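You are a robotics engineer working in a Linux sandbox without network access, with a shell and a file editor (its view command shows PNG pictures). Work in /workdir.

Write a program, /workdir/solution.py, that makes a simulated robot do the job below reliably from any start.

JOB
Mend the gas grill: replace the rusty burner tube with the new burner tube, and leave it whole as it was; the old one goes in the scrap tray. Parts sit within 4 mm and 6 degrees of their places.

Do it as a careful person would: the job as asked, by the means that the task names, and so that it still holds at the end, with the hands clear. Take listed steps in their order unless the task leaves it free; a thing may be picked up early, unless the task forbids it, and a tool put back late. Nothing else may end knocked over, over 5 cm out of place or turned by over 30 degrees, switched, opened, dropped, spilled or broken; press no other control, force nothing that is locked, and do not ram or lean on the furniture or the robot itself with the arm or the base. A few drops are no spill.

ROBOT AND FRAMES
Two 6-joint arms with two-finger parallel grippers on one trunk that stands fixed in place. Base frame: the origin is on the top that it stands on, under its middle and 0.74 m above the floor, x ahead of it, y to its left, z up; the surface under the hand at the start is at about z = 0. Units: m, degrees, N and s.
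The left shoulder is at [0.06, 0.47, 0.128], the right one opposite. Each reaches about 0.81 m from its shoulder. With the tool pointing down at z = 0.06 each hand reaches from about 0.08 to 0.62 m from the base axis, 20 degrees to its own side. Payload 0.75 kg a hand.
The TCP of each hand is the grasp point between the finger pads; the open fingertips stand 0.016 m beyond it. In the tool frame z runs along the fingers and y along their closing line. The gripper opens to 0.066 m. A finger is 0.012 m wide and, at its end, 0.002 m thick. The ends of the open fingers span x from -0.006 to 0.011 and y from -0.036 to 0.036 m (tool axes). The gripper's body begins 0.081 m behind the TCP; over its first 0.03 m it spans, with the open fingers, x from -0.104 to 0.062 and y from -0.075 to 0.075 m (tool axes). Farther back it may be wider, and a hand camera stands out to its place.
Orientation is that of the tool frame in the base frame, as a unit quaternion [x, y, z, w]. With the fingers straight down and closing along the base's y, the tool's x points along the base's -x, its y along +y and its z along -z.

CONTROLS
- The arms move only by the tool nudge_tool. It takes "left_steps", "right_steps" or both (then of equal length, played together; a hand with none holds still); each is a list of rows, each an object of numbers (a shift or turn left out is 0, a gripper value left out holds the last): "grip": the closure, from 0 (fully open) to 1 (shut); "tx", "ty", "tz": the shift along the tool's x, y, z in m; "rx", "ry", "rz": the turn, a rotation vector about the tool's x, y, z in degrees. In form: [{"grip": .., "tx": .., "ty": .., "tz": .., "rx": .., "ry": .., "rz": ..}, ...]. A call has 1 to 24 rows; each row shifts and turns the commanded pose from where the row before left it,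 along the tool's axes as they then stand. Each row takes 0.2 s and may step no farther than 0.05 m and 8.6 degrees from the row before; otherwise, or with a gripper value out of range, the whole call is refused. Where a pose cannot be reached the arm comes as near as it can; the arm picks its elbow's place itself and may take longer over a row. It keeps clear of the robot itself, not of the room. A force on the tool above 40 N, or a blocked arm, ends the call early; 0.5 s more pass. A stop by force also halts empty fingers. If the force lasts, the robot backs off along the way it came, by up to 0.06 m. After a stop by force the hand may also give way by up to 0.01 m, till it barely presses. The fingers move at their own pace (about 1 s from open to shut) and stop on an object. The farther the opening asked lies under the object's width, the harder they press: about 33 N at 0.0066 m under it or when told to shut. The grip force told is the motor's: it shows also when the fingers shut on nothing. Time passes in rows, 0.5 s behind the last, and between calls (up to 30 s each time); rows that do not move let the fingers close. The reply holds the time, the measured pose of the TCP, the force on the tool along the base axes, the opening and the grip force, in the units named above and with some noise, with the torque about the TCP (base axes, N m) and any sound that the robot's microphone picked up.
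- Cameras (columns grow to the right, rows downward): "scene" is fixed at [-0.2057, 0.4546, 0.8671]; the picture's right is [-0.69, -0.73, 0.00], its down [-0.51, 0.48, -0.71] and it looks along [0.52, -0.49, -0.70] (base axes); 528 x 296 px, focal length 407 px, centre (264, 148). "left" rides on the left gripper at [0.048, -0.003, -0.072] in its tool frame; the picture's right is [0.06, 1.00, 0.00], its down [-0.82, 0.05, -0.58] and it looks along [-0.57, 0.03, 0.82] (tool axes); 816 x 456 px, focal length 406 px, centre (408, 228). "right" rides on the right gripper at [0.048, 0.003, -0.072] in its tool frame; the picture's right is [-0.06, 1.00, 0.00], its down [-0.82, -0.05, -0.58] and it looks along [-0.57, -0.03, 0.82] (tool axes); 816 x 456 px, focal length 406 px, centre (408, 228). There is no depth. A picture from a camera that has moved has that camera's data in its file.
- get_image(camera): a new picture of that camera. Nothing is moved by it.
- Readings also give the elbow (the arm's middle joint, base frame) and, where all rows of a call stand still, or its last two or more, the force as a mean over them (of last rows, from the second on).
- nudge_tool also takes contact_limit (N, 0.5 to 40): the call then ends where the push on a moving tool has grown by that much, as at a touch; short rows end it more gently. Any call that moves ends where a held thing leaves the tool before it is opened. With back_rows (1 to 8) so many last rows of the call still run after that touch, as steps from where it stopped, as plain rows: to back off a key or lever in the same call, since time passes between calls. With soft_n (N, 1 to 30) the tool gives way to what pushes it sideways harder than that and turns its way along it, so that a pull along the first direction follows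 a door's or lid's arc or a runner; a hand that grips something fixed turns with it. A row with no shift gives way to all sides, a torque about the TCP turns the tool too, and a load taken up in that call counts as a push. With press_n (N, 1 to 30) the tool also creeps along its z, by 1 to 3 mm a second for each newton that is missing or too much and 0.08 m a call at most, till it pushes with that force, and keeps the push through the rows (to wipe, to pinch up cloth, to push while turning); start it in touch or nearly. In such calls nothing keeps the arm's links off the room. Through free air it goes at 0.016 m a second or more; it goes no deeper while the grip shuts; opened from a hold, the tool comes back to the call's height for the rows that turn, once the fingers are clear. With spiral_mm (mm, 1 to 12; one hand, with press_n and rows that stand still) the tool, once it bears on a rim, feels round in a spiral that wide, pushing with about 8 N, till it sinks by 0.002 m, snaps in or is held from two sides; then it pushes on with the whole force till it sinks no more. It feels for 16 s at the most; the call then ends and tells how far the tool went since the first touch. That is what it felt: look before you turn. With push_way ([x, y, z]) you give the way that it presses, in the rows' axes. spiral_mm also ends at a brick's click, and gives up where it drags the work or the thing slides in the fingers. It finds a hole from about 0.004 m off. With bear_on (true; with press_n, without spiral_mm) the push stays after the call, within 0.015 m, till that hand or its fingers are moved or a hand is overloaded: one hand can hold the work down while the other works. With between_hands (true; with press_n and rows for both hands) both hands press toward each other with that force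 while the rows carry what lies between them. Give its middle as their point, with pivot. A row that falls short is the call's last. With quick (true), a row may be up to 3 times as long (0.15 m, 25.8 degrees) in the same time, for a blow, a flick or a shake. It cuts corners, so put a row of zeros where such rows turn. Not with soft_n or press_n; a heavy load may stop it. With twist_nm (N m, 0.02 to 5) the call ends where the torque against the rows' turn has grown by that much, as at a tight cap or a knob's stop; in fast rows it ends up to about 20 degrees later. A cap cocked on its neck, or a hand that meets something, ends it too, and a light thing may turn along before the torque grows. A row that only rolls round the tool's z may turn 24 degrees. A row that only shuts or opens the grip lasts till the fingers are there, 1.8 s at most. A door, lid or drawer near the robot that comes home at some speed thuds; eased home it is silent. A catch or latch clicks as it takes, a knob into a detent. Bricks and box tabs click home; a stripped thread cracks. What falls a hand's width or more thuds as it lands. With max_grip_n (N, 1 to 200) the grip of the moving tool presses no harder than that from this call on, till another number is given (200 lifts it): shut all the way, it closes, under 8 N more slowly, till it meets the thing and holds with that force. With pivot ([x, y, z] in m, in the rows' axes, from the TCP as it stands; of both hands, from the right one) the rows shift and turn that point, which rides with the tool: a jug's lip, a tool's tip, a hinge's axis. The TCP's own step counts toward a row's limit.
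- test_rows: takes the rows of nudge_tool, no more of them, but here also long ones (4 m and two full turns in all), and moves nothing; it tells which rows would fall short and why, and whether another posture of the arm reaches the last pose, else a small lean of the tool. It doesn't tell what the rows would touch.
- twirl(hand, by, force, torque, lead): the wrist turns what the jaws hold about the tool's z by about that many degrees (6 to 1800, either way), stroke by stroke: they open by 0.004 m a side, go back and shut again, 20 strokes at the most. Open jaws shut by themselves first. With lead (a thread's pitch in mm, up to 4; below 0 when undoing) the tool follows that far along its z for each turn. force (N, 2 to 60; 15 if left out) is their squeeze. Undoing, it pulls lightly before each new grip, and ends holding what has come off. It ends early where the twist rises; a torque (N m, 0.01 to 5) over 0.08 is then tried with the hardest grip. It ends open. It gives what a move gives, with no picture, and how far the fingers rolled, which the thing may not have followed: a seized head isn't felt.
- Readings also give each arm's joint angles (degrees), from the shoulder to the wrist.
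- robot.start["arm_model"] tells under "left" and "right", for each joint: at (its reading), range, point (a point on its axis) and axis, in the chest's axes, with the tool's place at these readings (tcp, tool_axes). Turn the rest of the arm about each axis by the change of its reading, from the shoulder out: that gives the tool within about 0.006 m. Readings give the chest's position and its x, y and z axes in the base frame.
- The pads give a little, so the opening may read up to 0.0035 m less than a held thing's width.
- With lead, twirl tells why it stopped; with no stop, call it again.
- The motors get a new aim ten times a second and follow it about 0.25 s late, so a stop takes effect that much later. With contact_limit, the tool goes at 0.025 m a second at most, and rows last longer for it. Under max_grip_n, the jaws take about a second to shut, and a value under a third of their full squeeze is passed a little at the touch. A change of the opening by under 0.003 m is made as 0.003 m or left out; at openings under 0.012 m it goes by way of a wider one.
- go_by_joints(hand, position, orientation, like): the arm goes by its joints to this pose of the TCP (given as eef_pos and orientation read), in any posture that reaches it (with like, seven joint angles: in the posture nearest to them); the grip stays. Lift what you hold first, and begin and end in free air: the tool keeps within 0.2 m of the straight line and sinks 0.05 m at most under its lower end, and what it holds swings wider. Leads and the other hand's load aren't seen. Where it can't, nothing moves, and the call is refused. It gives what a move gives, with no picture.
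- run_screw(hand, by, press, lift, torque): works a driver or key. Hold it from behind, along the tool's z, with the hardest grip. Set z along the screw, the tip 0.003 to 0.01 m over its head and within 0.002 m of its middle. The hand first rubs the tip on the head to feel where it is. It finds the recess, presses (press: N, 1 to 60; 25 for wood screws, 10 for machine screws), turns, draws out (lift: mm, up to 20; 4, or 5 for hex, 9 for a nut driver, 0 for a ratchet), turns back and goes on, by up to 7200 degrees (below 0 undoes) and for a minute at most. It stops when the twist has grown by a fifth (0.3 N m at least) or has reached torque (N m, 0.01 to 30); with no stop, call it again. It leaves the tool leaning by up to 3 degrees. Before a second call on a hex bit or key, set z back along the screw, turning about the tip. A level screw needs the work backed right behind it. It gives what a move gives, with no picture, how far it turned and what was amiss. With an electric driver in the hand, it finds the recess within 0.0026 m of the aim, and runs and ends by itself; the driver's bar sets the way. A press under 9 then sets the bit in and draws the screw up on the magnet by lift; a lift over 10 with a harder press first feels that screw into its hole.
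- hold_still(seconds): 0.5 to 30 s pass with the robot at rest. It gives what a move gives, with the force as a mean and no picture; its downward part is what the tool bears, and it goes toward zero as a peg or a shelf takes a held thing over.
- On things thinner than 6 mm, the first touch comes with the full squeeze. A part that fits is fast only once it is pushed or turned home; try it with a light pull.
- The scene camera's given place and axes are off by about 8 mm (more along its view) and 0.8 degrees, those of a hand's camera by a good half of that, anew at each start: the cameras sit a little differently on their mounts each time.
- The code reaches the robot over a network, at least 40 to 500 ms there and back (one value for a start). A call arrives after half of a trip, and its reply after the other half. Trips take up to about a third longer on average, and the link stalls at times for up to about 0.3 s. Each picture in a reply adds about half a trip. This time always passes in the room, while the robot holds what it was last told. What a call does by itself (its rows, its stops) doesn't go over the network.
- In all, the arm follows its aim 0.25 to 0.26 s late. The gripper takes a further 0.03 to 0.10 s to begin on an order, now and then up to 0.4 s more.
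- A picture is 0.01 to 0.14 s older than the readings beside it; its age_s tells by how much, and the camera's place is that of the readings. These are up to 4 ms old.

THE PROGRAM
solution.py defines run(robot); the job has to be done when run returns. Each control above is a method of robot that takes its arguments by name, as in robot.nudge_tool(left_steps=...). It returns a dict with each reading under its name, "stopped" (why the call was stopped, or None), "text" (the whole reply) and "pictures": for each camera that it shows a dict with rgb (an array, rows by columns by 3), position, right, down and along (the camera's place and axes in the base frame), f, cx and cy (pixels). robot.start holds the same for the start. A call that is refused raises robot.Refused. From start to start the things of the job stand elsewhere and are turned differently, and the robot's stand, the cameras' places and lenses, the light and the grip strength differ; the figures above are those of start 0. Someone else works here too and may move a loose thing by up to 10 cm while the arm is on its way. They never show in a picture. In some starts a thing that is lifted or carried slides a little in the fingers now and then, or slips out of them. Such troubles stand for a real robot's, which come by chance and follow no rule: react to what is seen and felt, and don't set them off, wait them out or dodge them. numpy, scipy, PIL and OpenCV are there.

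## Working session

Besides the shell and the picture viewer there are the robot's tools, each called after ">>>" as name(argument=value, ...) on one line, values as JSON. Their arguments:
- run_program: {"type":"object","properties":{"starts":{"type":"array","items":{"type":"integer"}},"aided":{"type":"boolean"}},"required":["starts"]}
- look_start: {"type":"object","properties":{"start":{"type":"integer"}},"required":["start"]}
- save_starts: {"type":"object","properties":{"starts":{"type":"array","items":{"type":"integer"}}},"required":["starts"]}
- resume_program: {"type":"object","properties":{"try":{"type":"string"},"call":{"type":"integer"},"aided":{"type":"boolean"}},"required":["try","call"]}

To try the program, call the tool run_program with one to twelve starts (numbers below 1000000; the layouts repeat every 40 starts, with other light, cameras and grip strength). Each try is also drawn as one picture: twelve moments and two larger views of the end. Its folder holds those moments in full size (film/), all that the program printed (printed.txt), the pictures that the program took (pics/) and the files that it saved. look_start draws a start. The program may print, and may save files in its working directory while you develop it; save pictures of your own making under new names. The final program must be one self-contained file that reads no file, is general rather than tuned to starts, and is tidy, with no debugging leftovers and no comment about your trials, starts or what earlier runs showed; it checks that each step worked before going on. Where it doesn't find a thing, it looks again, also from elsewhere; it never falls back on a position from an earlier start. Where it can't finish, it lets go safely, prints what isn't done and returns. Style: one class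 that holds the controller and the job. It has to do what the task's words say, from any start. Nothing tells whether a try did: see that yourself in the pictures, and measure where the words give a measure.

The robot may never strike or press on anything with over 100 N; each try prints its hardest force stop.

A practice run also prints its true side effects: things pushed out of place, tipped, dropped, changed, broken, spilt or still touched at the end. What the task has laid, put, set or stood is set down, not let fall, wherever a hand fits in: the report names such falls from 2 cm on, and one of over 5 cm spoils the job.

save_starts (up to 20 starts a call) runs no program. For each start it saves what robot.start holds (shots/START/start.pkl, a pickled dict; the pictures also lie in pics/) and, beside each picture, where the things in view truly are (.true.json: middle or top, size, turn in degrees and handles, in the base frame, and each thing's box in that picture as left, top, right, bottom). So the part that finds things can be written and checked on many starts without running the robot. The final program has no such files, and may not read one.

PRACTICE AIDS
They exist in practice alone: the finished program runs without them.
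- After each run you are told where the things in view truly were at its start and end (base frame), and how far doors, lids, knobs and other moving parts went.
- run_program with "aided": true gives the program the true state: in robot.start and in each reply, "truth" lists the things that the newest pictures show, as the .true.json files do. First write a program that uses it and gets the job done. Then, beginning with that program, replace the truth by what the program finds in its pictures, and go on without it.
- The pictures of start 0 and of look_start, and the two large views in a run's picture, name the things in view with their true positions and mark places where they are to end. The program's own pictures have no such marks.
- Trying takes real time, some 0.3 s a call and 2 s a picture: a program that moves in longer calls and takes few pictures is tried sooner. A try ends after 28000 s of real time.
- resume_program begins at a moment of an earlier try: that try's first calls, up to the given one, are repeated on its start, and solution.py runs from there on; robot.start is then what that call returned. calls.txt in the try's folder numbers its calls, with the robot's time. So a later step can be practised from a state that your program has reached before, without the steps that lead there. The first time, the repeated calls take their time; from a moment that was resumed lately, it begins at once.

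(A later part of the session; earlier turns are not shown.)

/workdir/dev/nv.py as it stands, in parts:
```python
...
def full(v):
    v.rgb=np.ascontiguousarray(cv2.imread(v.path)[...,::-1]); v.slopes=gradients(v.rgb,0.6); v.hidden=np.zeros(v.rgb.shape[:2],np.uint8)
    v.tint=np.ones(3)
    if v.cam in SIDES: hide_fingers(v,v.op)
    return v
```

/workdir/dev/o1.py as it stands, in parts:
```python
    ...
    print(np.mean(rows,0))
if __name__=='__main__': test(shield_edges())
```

```bash
cd /workdir && cat > dev/m50.py <<'E'
import sys,glob,cv2,numpy as np
def sheet(s,lo,hi,cols,k,out):
    P=sorted(p for p in glob.glob(f'/workdir/runs/050_start{s}/pics/*.png') if 'scene' not in p and lo<=int(p.split('/')[-1][:3])<=hi)
    ims=[]
    for p in P:
        im=np.ascontiguousarray(cv2.resize(cv2.imread(p),None,fx=k,fy=k,interpolation=cv2.INTER_AREA)[::-1,::-1])
        cv2.putText(im,p.split('/')[-1][:5],(2,12),0,0.42,(0,255,0),1); ims.append(im)
    h,w=ims[0].shape[:2]; M=np.zeros((h*((len(ims)+cols-1)//cols),w*cols,3),np.uint8)
    for i,im in enumerate(ims): M[i//cols*h:i//cols*h+h,i%cols*w:i%cols*w+w]=im[:h,:w]
    cv2.imwrite(out,M)
if __name__=='__main__':
    s,lo,hi,cols=map(int,sys.argv[1:5]); sheet(s,lo,hi,cols,float(sys.argv[5]),sys.argv[6])
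E
python dev/m50.py 203 185 276 4 0.42 dev/a.png; python dev/m50.py 204 197 289 4 0.42 dev/b.png; cat runs/050_start203/pics/232_right.json
```

```text
{"position": [0.2972, -0.0099, 0.1374], "right": [-0.1141, -0.985, 0.1292], "down": [-0.7923, 0.1687, 0.5863], "along": [-0.5993, -0.0354, -0.7997], "f": 406.4, "cx": 408.0, "cy": 228.0, "age_s": 0.036}
```

View /workdir/dev/a.png

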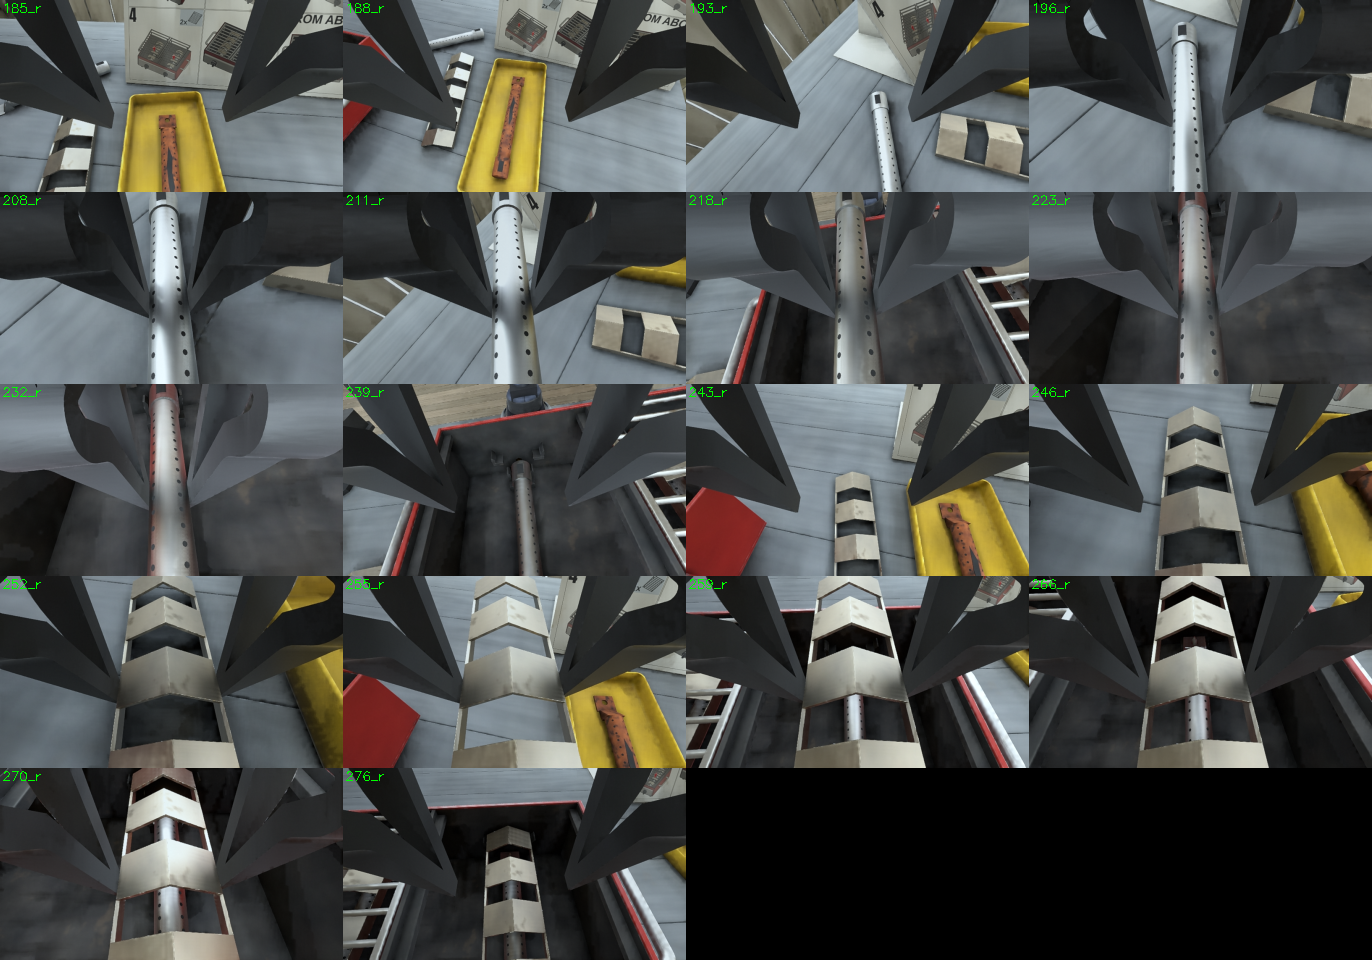

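View /workdir/dev/b.png

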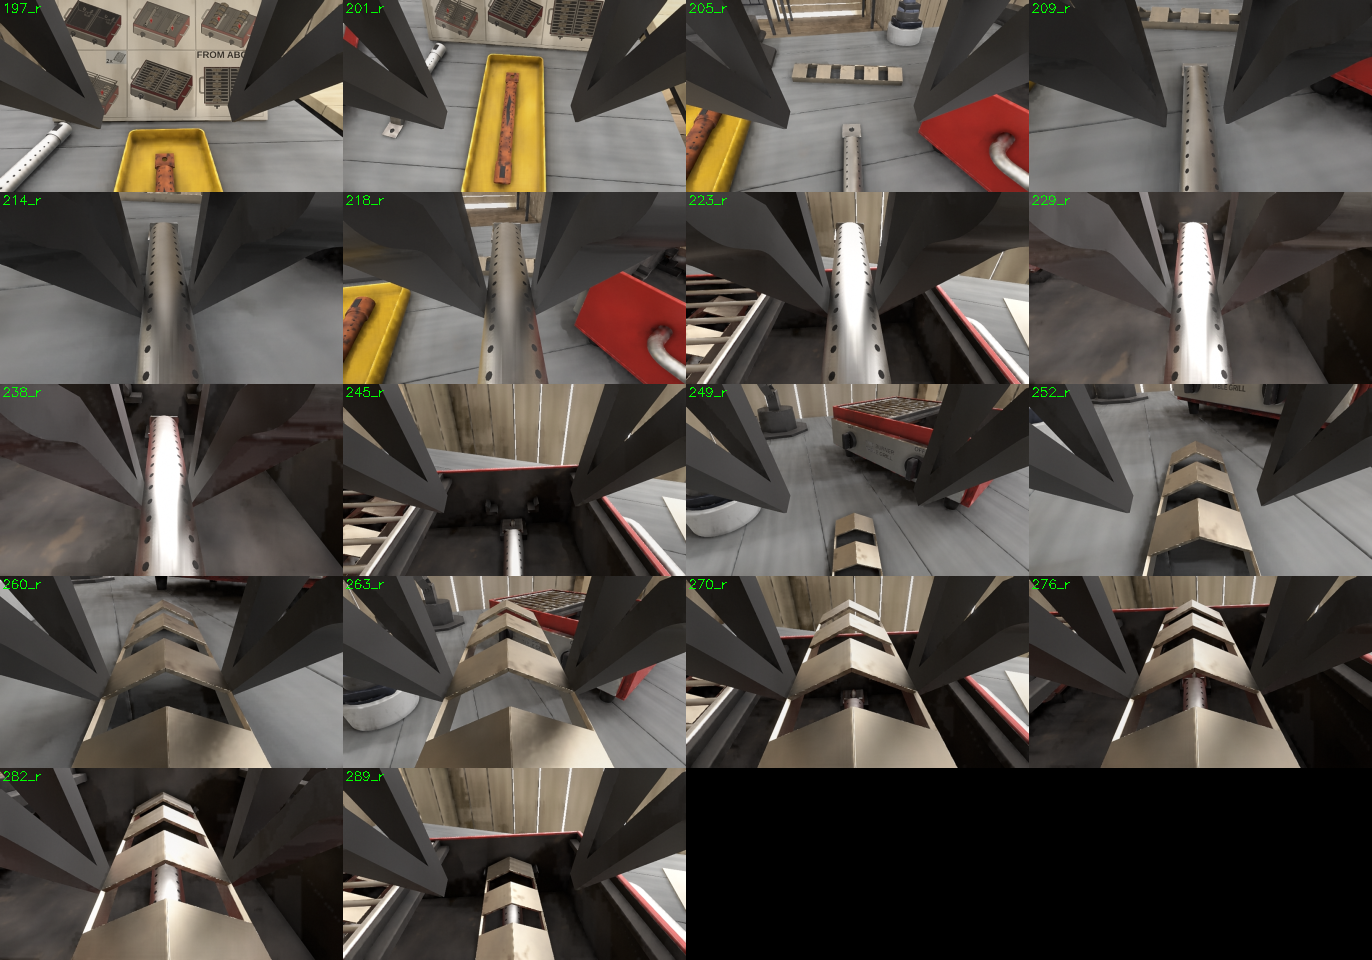

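```bash
cd /workdir && python - <<'E'
import glob
for s,want in ((203,(239,276,339)),(204,(245,289,428))):
    d=f'runs/050_start{s}'
    G=[l.split()[0] for l in open(d+'/calls.txt') if 'get_image' in l]
    P=sorted(int(p.split('/')[-1][:3]) for p in glob.glob(d+'/pics/*.png') if not p.split('/')[-1].startswith('000'))
    print(s,len(G),len(P),[(w,G[P.index(w)]) for w in want])
E
python dev/m50.py 204 289 430 6 0.27 dev/b.png
```

```text
203 68 68 [(239, '201'), (276, '236'), (339, '295')]
204 81 81 [(245, '206'), (289, '247'), (428, '378')]
```

View /workdir/dev/b.png

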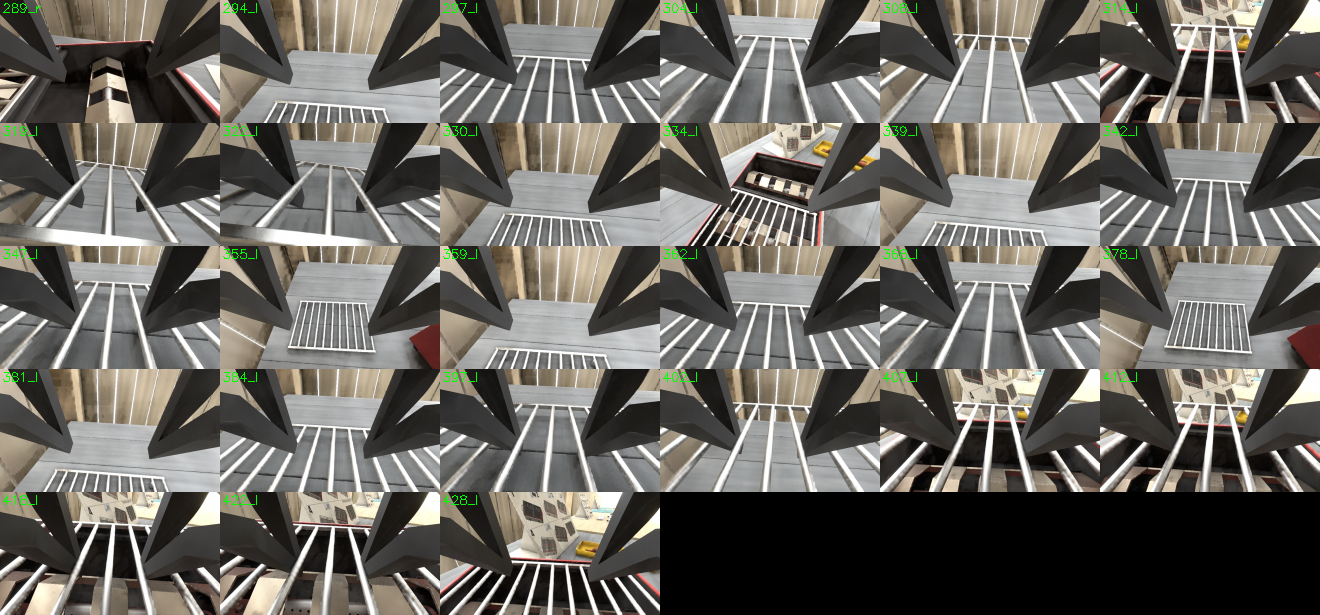

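>>> resume_program(try="050_start203", call=295)

```text
start 203: the program crashed; ended at 568 s after 0 calls; force stops 0; side effects: none; picture: runs/051_start203/film.png
truly, at the start (base frame, m): gas grill middle [0.227, 0.067, 0.064], turned -89.0 degrees; burner tube middle [0.248, 0.151, 0.058], turned -89.0 degrees; heat shield middle [0.244, 0.151, 0.088], turned -89.0 degrees; grill grate middle [0.244, 0.151, 0.116], turned -89.0 degrees; burner tube middle [0.505, -0.117, 0.013], turned 39.0 degrees; heat shield middle [0.247, -0.017, 0.088], turned -89.0 degrees; grill grate middle [0.247, -0.017, 0.116], turned -89.0 degrees; rusty burner tube middle [0.251, -0.017, 0.058], turned -89.0 degrees; scrap tray top [0.351, -0.357, 0.004], turned 99.0 degrees; scrap tray middle [0.351, -0.357, 0.014], turned 99.0 degrees
truly, at the end (base frame, m): gas grill middle [0.227, 0.067, 0.064], turned -89.0 degrees; heat shield middle [0.244, 0.151, 0.088], turned -89.0 degrees; grill grate middle [0.244, 0.151, 0.116], turned -89.0 degrees; heat shield middle [0.246, -0.016, 0.088], turned -89.0 degrees; grill grate middle [0.248, -0.017, 0.116], turned -89.0 degrees; rusty burner tube middle [0.35, -0.357, 0.017], turned -81.0 degrees; scrap tray top [0.351, -0.357, 0.004], turned 99.0 degrees; scrap tray middle [0.351, -0.357, 0.014], turned 99.0 degrees; leaflet middle [0.624, -0.461, 0.133], turned -91.0 degrees
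Traceback (most recent call last):
  File "solution.py", line 1994, in run
    job = GrillRepair(robot)
  File "solution.py", line 1154, in __init__
    camera = make_view(robot.start["pictures"][arm.name]).pose
                       ~~~~~~~~~~~~~~~~~~~~~~~^^^^^^^^^^
KeyError: 'right'
```

>>> resume_program(try="050_start204", call=378)

```text
start 204: the program crashed; ended at 770 s after 0 calls; force stops 0; side effects: none; picture: runs/052_start204/film.png
truly, at the start (base frame, m): gas grill middle [0.382, 0.055, 0.064], turned -67.0 degrees; burner tube middle [0.37, 0.141, 0.058], turned -67.0 degrees; heat shield middle [0.366, 0.139, 0.088], turned -67.0 degrees; grill grate middle [0.366, 0.139, 0.116], turned -67.0 degrees; burner tube middle [0.409, -0.239, 0.013], turned 80.0 degrees; heat shield middle [0.432, -0.015, 0.088], turned -67.0 degrees; grill grate middle [0.432, -0.015, 0.116], turned -67.0 degrees; rusty burner tube middle [0.436, -0.014, 0.058], turned -67.0 degrees; scrap tray top [0.35, -0.435, 0.004], turned -90.0 degrees; scrap tray middle [0.35, -0.435, 0.014], turned -90.0 degrees; leaflet middle [0.638, -0.428, 0.133], turned -91.0 degrees
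truly, at the end (base frame, m): gas grill middle [0.382, 0.055, 0.064], turned -67.0 degrees; heat shield middle [0.366, 0.139, 0.088], turned -67.0 degrees; grill grate middle [0.367, 0.14, 0.116], turned -67.0 degrees; heat shield middle [0.432, -0.015, 0.088], turned -67.0 degrees; grill grate middle [0.434, -0.015, 0.116], turned -67.0 degrees; rusty burner tube middle [0.349, -0.431, 0.017], turned -90.0 degrees; scrap tray top [0.35, -0.435, 0.004], turned -90.0 degrees; scrap tray middle [0.35, -0.435, 0.014], turned -90.0 degrees; leaflet middle [0.638, -0.428, 0.133], turned -91.0 degrees
Traceback (most recent call last):
  File "solution.py", line 1994, in run
    job = GrillRepair(robot)
  File "solution.py", line 1154, in __init__
    camera = make_view(robot.start["pictures"][arm.name]).pose
                       ~~~~~~~~~~~~~~~~~~~~~~~^^^^^^^^^^
KeyError: 'right'
```

>>> resume_program(try="050_start203", call=236)

```text
start 203: the program crashed; ended at 461 s after 0 calls; force stops 0; side effects: none; picture: runs/053_start203/film.png
truly, at the start (base frame, m): gas grill middle [0.227, 0.067, 0.064], turned -89.0 degrees; burner tube middle [0.248, 0.151, 0.058], turned -89.0 degrees; heat shield middle [0.244, 0.151, 0.088], turned -89.0 degrees; grill grate middle [0.244, 0.151, 0.116], turned -89.0 degrees; burner tube middle [0.505, -0.117, 0.013], turned 39.0 degrees; heat shield middle [0.247, -0.017, 0.088], turned -89.0 degrees; grill grate middle [0.247, -0.017, 0.116], turned -89.0 degrees; rusty burner tube middle [0.251, -0.017, 0.058], turned -89.0 degrees; scrap tray top [0.351, -0.357, 0.004], turned 99.0 degrees; scrap tray middle [0.351, -0.357, 0.014], turned 99.0 degrees
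truly, at the end (base frame, m): gas grill middle [0.227, 0.067, 0.064], turned -89.0 degrees; burner tube middle [0.248, 0.151, 0.058], turned -89.0 degrees; heat shield middle [0.244, 0.151, 0.088], turned -89.0 degrees; grill grate middle [0.244, 0.151, 0.116], turned -89.0 degrees; burner tube middle [0.251, -0.016, 0.058], turned -89.0 degrees; heat shield middle [0.246, -0.016, 0.088], turned -89.0 degrees; grill grate middle [0.439, 0.516, 0.009], turned 0.0 degrees; rusty burner tube middle [0.35, -0.357, 0.017], turned -81.0 degrees; scrap tray top [0.351, -0.357, 0.004], turned 99.0 degrees; scrap tray middle [0.351, -0.357, 0.014], turned 99.0 degrees
Traceback (most recent call last):
  File "solution.py", line 1994, in run
    job = GrillRepair(robot)
  File "solution.py", line 1154, in __init__
    camera = make_view(robot.start["pictures"][arm.name]).pose
                       ~~~~~~~~~~~~~~~~~~~~~~~^^^^^^^^^^
KeyError: 'left'
```

>>> resume_program(try="050_start204", call=247)

```text
start 204: the program crashed; ended at 497 s after 0 calls; force stops 0; side effects: none; picture: runs/054_start204/film.png
truly, at the start (base frame, m): gas grill middle [0.382, 0.055, 0.064], turned -67.0 degrees; burner tube middle [0.37, 0.141, 0.058], turned -67.0 degrees; heat shield middle [0.366, 0.139, 0.088], turned -67.0 degrees; grill grate middle [0.366, 0.139, 0.116], turned -67.0 degrees; burner tube middle [0.409, -0.239, 0.013], turned 80.0 degrees; heat shield middle [0.432, -0.015, 0.088], turned -67.0 degrees; grill grate middle [0.432, -0.015, 0.116], turned -67.0 degrees; rusty burner tube middle [0.436, -0.014, 0.058], turned -67.0 degrees; scrap tray top [0.35, -0.435, 0.004], turned -90.0 degrees; scrap tray middle [0.35, -0.435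, 0.014], turned -90.0 degrees; leaflet middle [0.638, -0.428, 0.133], turned -91.0 degrees
truly, at the end (base frame, m): gas grill middle [0.382, 0.055, 0.064], turned -67.0 degrees; burner tube middle [0.37, 0.141, 0.058], turned -67.0 degrees; heat shield middle [0.366, 0.139, 0.088], turned -67.0 degrees; grill grate middle [0.366, 0.139, 0.116], turned -67.0 degrees; burner tube middle [0.436, -0.013, 0.058], turned -67.0 degrees; heat shield middle [0.432, -0.015, 0.088], turned -67.0 degrees; grill grate middle [0.458, 0.467, 0.009], turned 0.0 degrees; rusty burner tube middle [0.349, -0.431, 0.017], turned -90.0 degrees; scrap tray top [0.35, -0.435, 0.004], turned -90.0 degrees
Traceback (most recent call last):
  File "solution.py", line 1994, in run
    job = GrillRepair(robot)
  File "solution.py", line 1154, in __init__
    camera = make_view(robot.start["pictures"][arm.name]).pose
                       ~~~~~~~~~~~~~~~~~~~~~~~^^^^^^^^^^
KeyError: 'left'
```

```bash
cd /workdir && for s in $(seq 197 208); do python dev/m50.py $s 60 999 10 0.17 dev/s$s.png; done; ls dev/s19*.png dev/s20*.png
```

```text
dev/s197.png
dev/s198.png
dev/s199.png
dev/s200.png
dev/s201.png
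dev/s202.png
dev/s203.png
dev/s204.png
dev/s205.png
dev/s206.png
dev/s207.png
dev/s208.png
```

View /workdir/dev/s198.png

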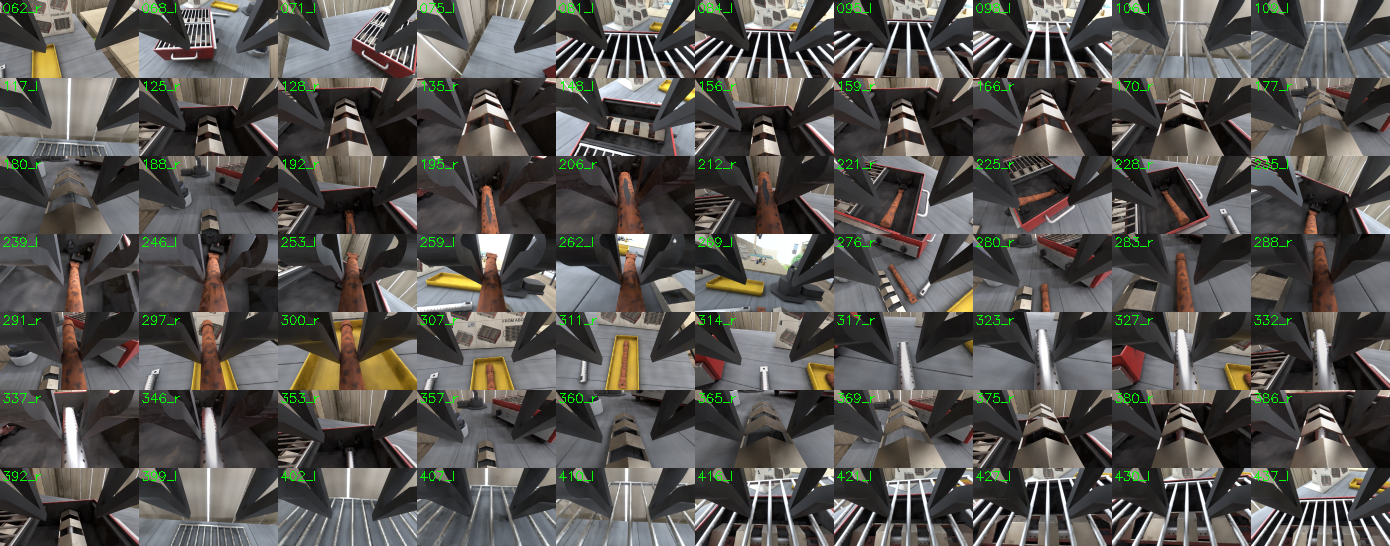

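View /workdir/dev/s201.png

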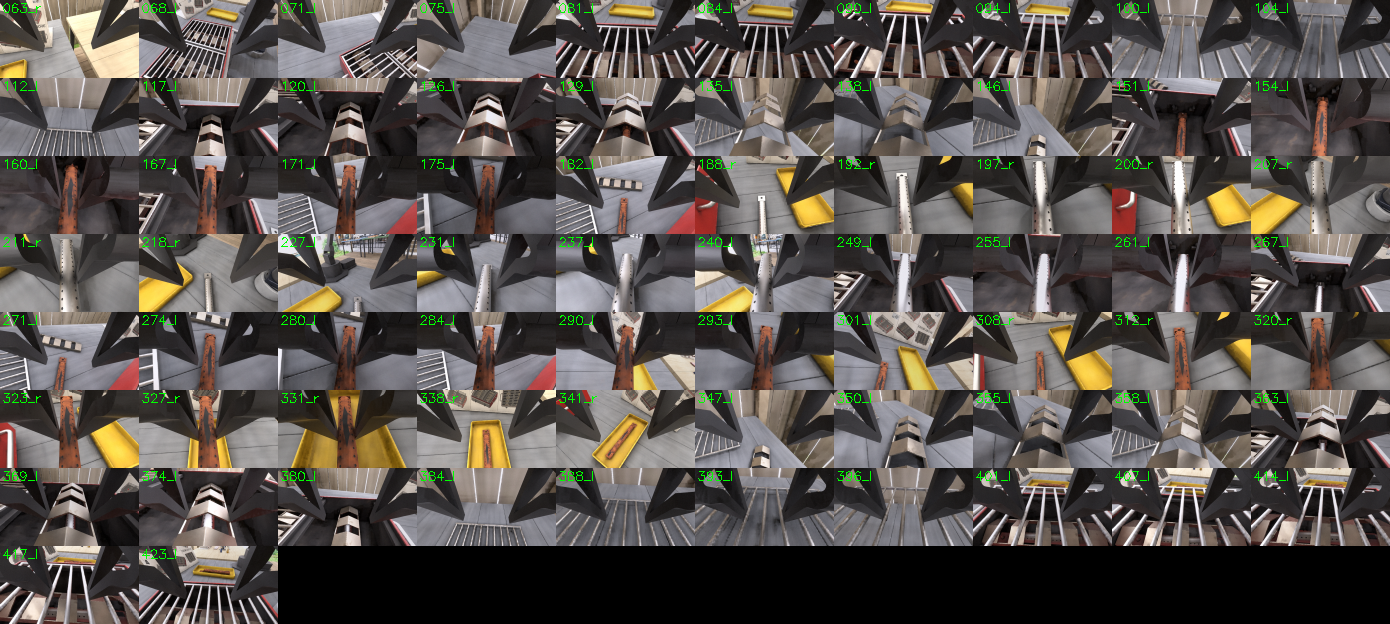

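View /workdir/dev/s202.png

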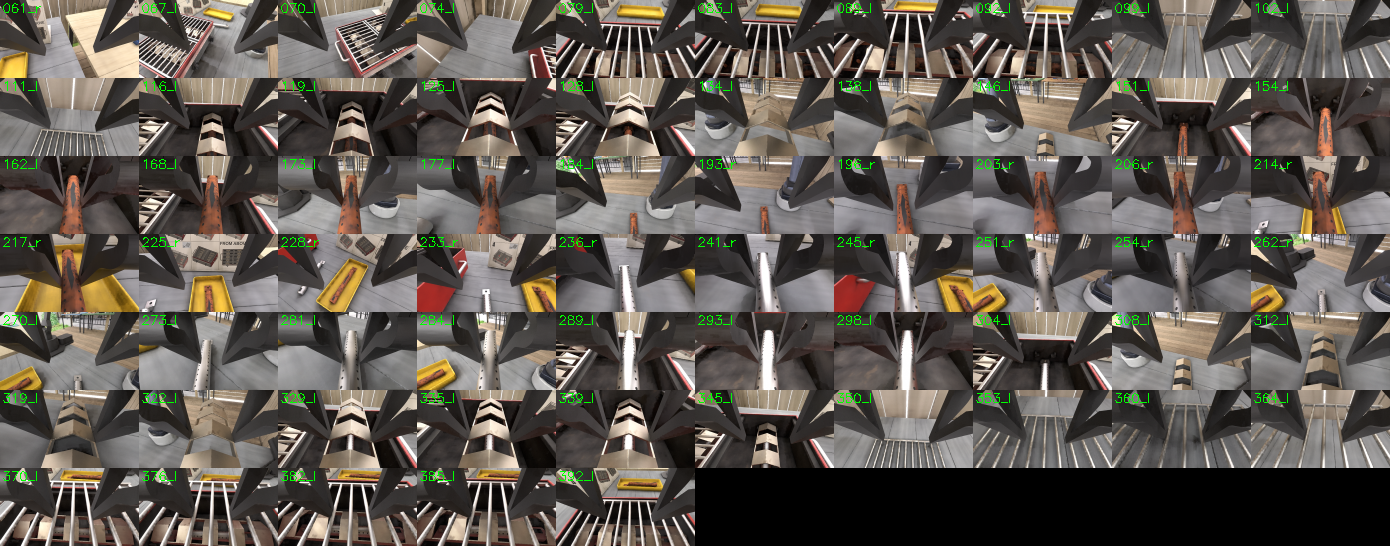

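View /workdir/dev/s205.png

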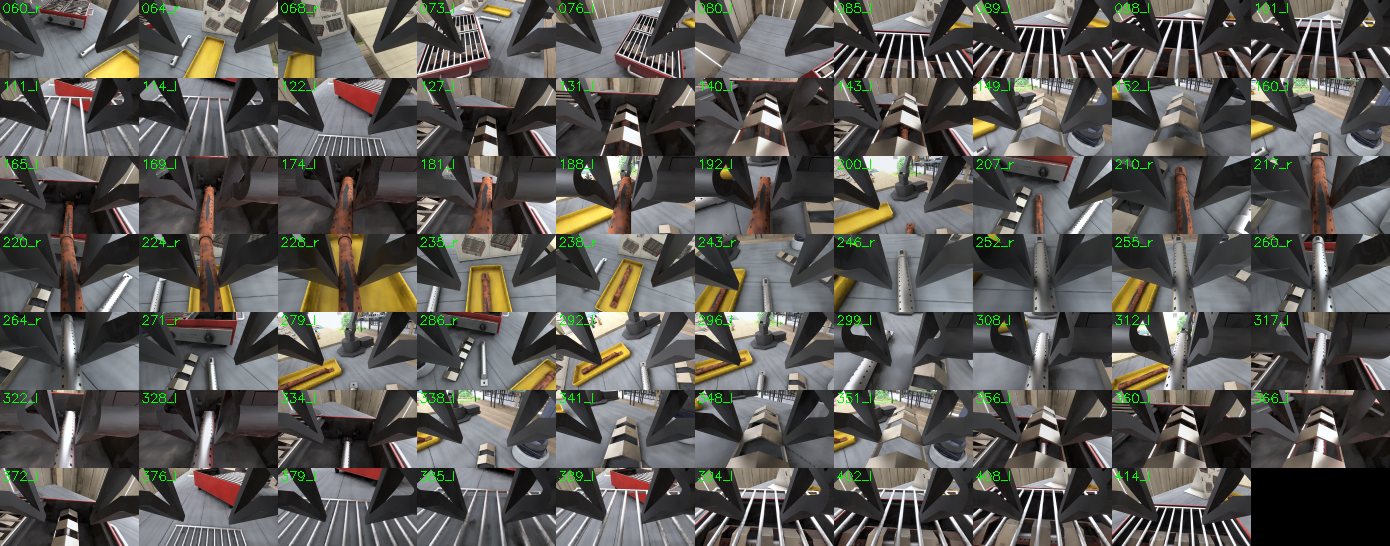

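View /workdir/dev/s207.png

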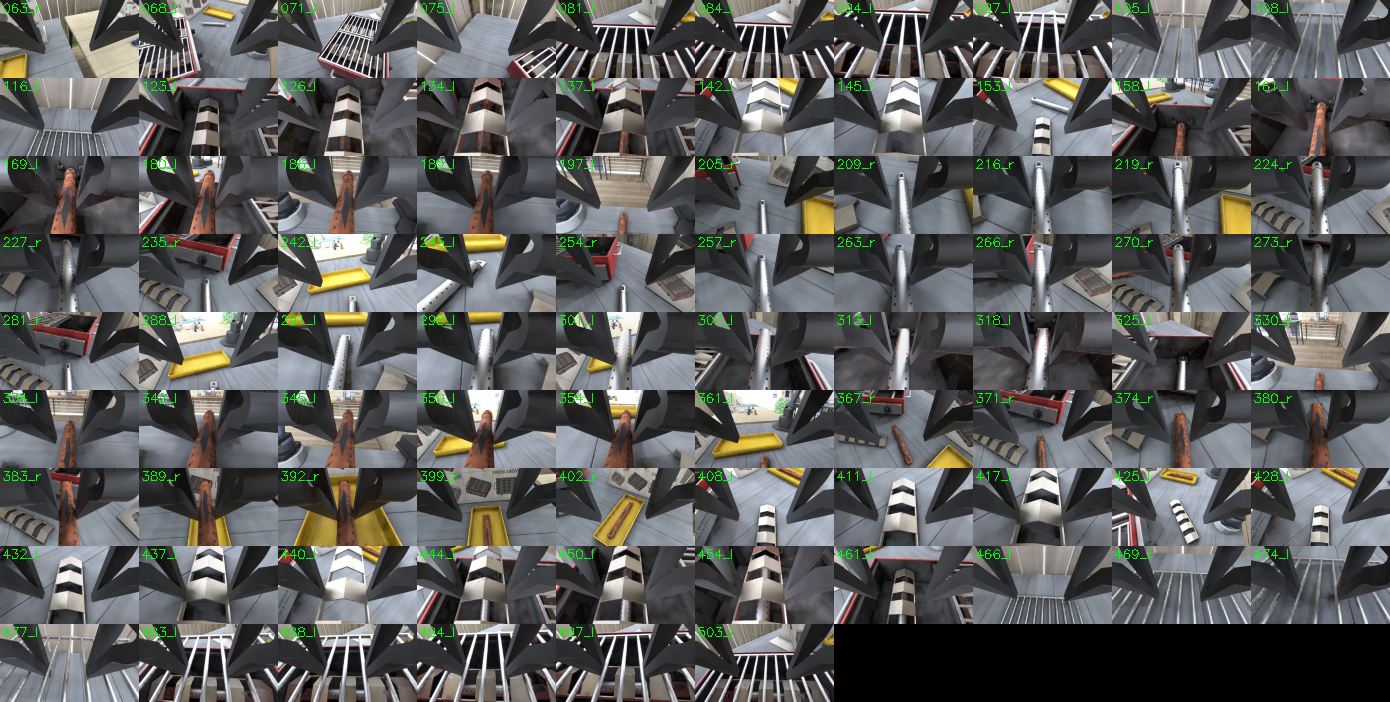

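```bash
cd /workdir/dev && python - <<'E'
import cv2,numpy as np
for name,S in (('a',(197,199,200)),('b',(203,206,208))):
    ims=[cv2.imread(f's{s}.png') for s in S]
    cv2.imwrite(name+'.png',np.vstack([np.vstack([i,np.full((6,i.shape[1],3),255,np.uint8)]) for i in ims]))
E
cd .. && python dev/m50.py 204 60 289 10 0.17 dev/c.png
```

```text
(no output)
```

View /workdir/dev/a.png

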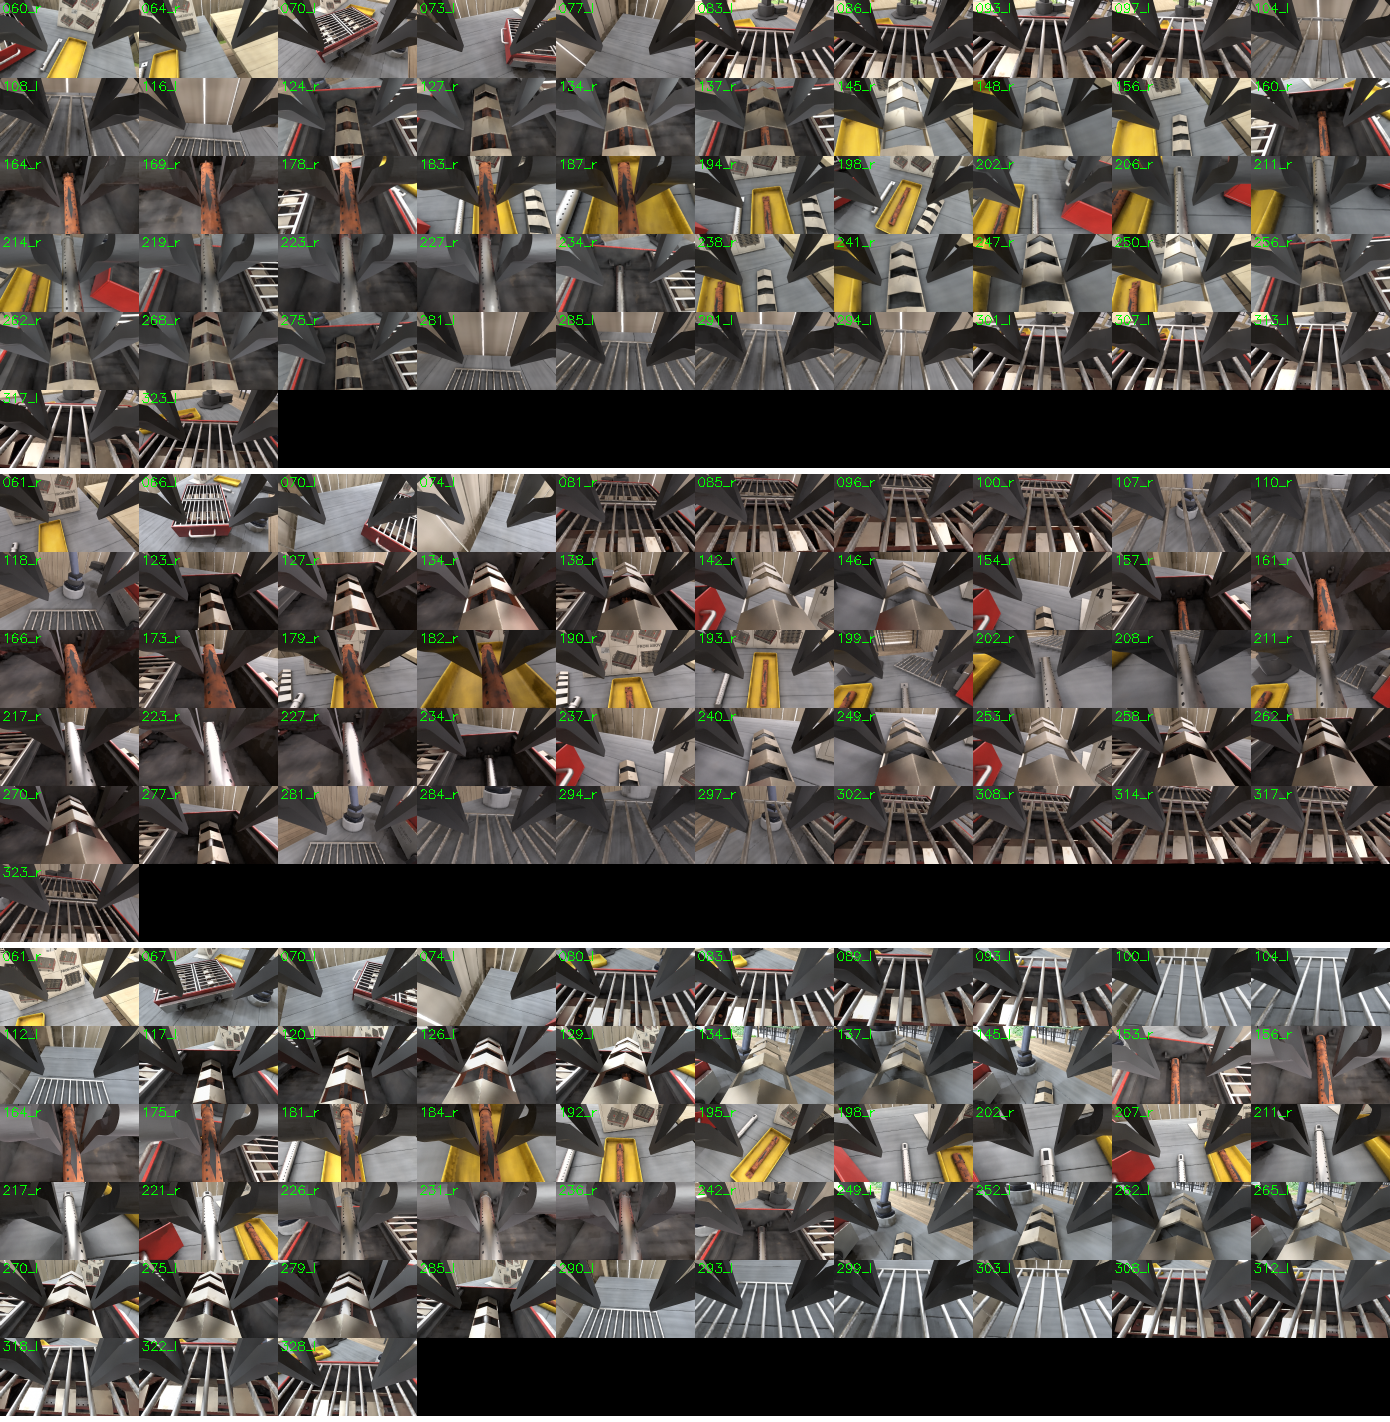

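View /workdir/dev/b.png

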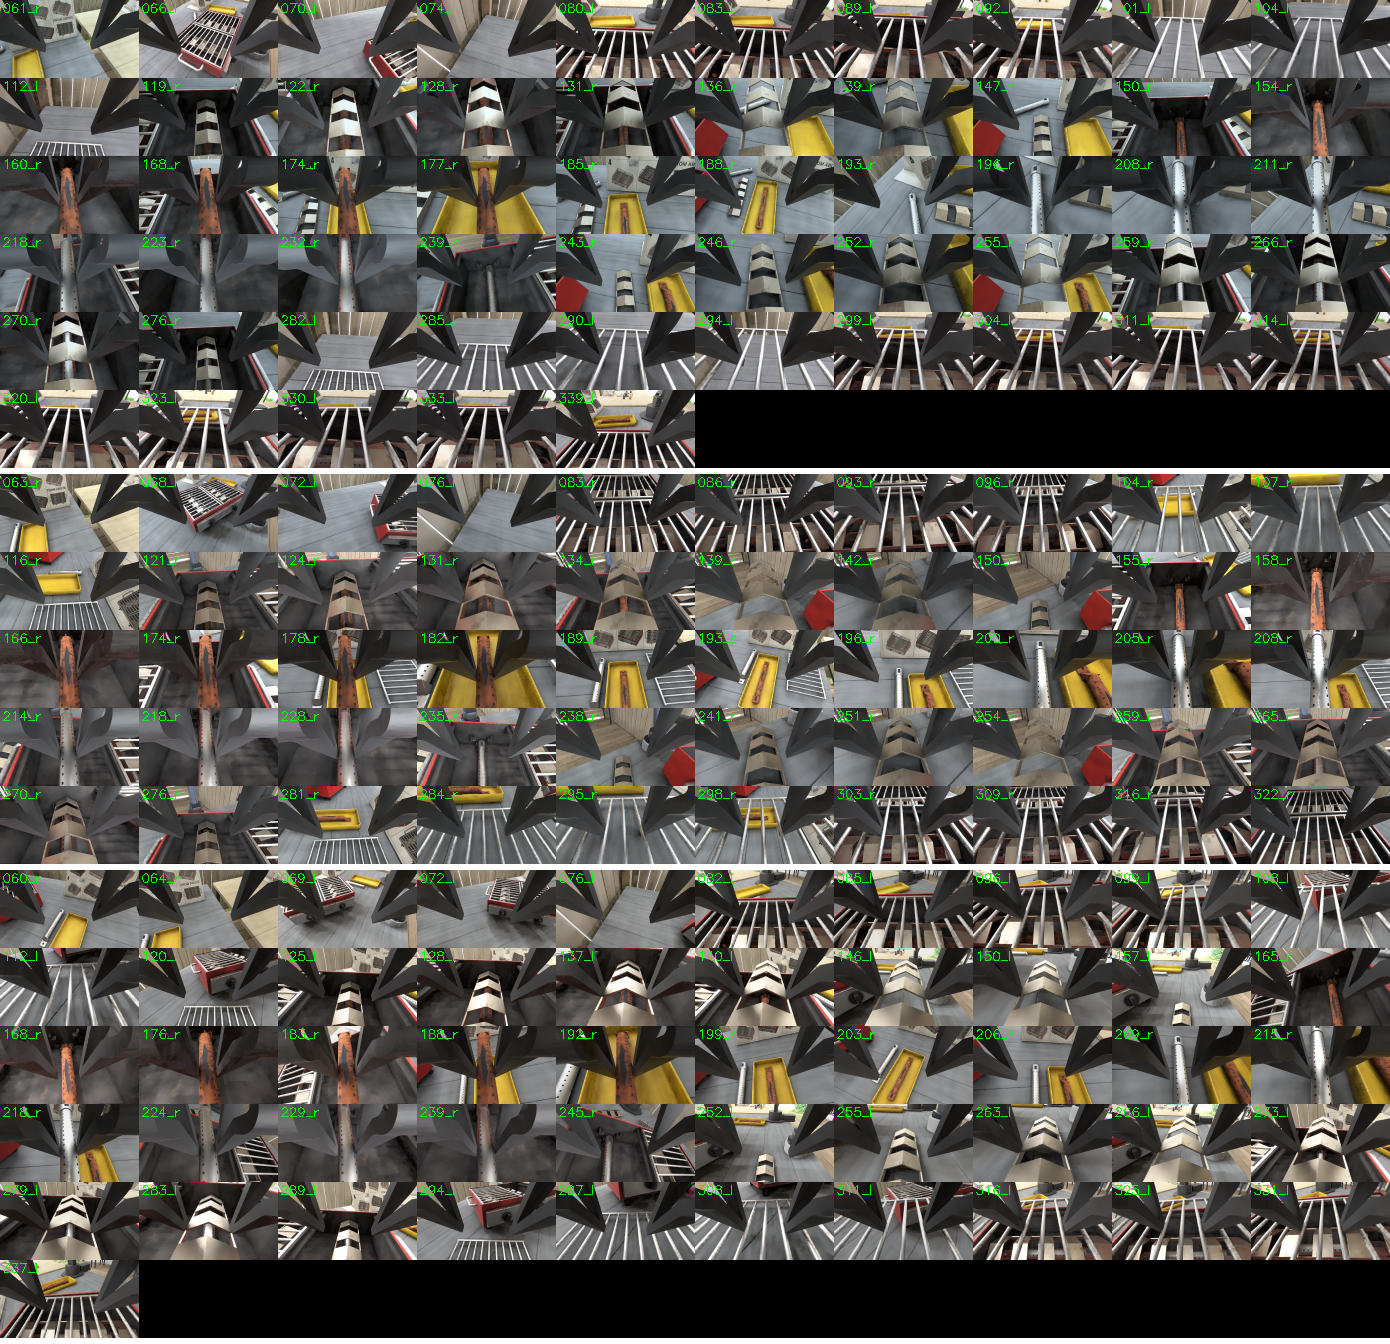

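View /workdir/dev/c.png

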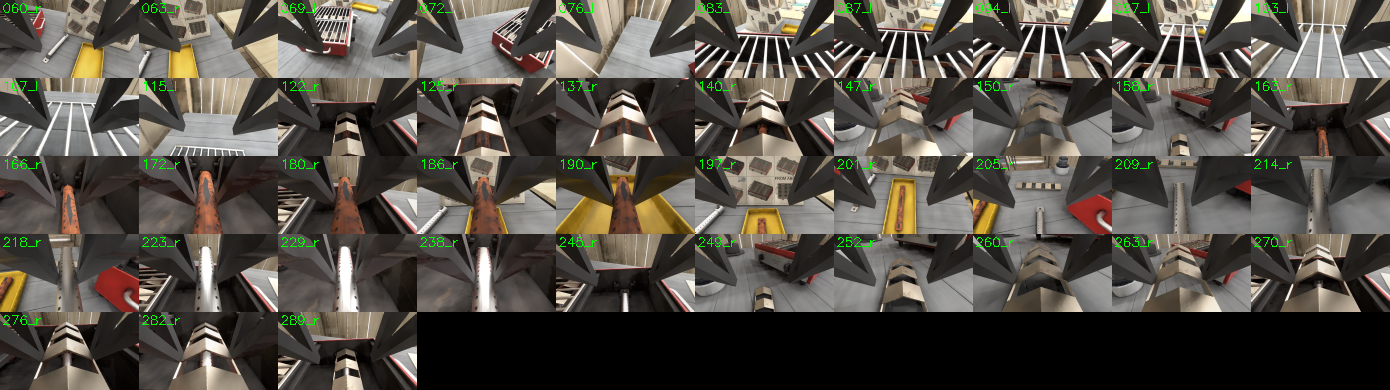

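```bash
cd /workdir && cmp solution.py runs/050_start208/solution.py && echo "identical to the tested file"; grep -nE "open\(|pickle|truth|imwrite|imread|np\.load|sleep" solution.py; grep -c "^class " solution.py; grep -n "^class \|print(" solution.py
```

```text
identical to the tested file
3
1137:class Lost(Exception):
1141:class Stuck(Exception):
1145:class GrillRepair:
1998:        print(f"Stopped: {trouble}.")
1999:        print("Not done:", ", ".join(f"{part.name} to the {place}" for part, place in job.todo))
```

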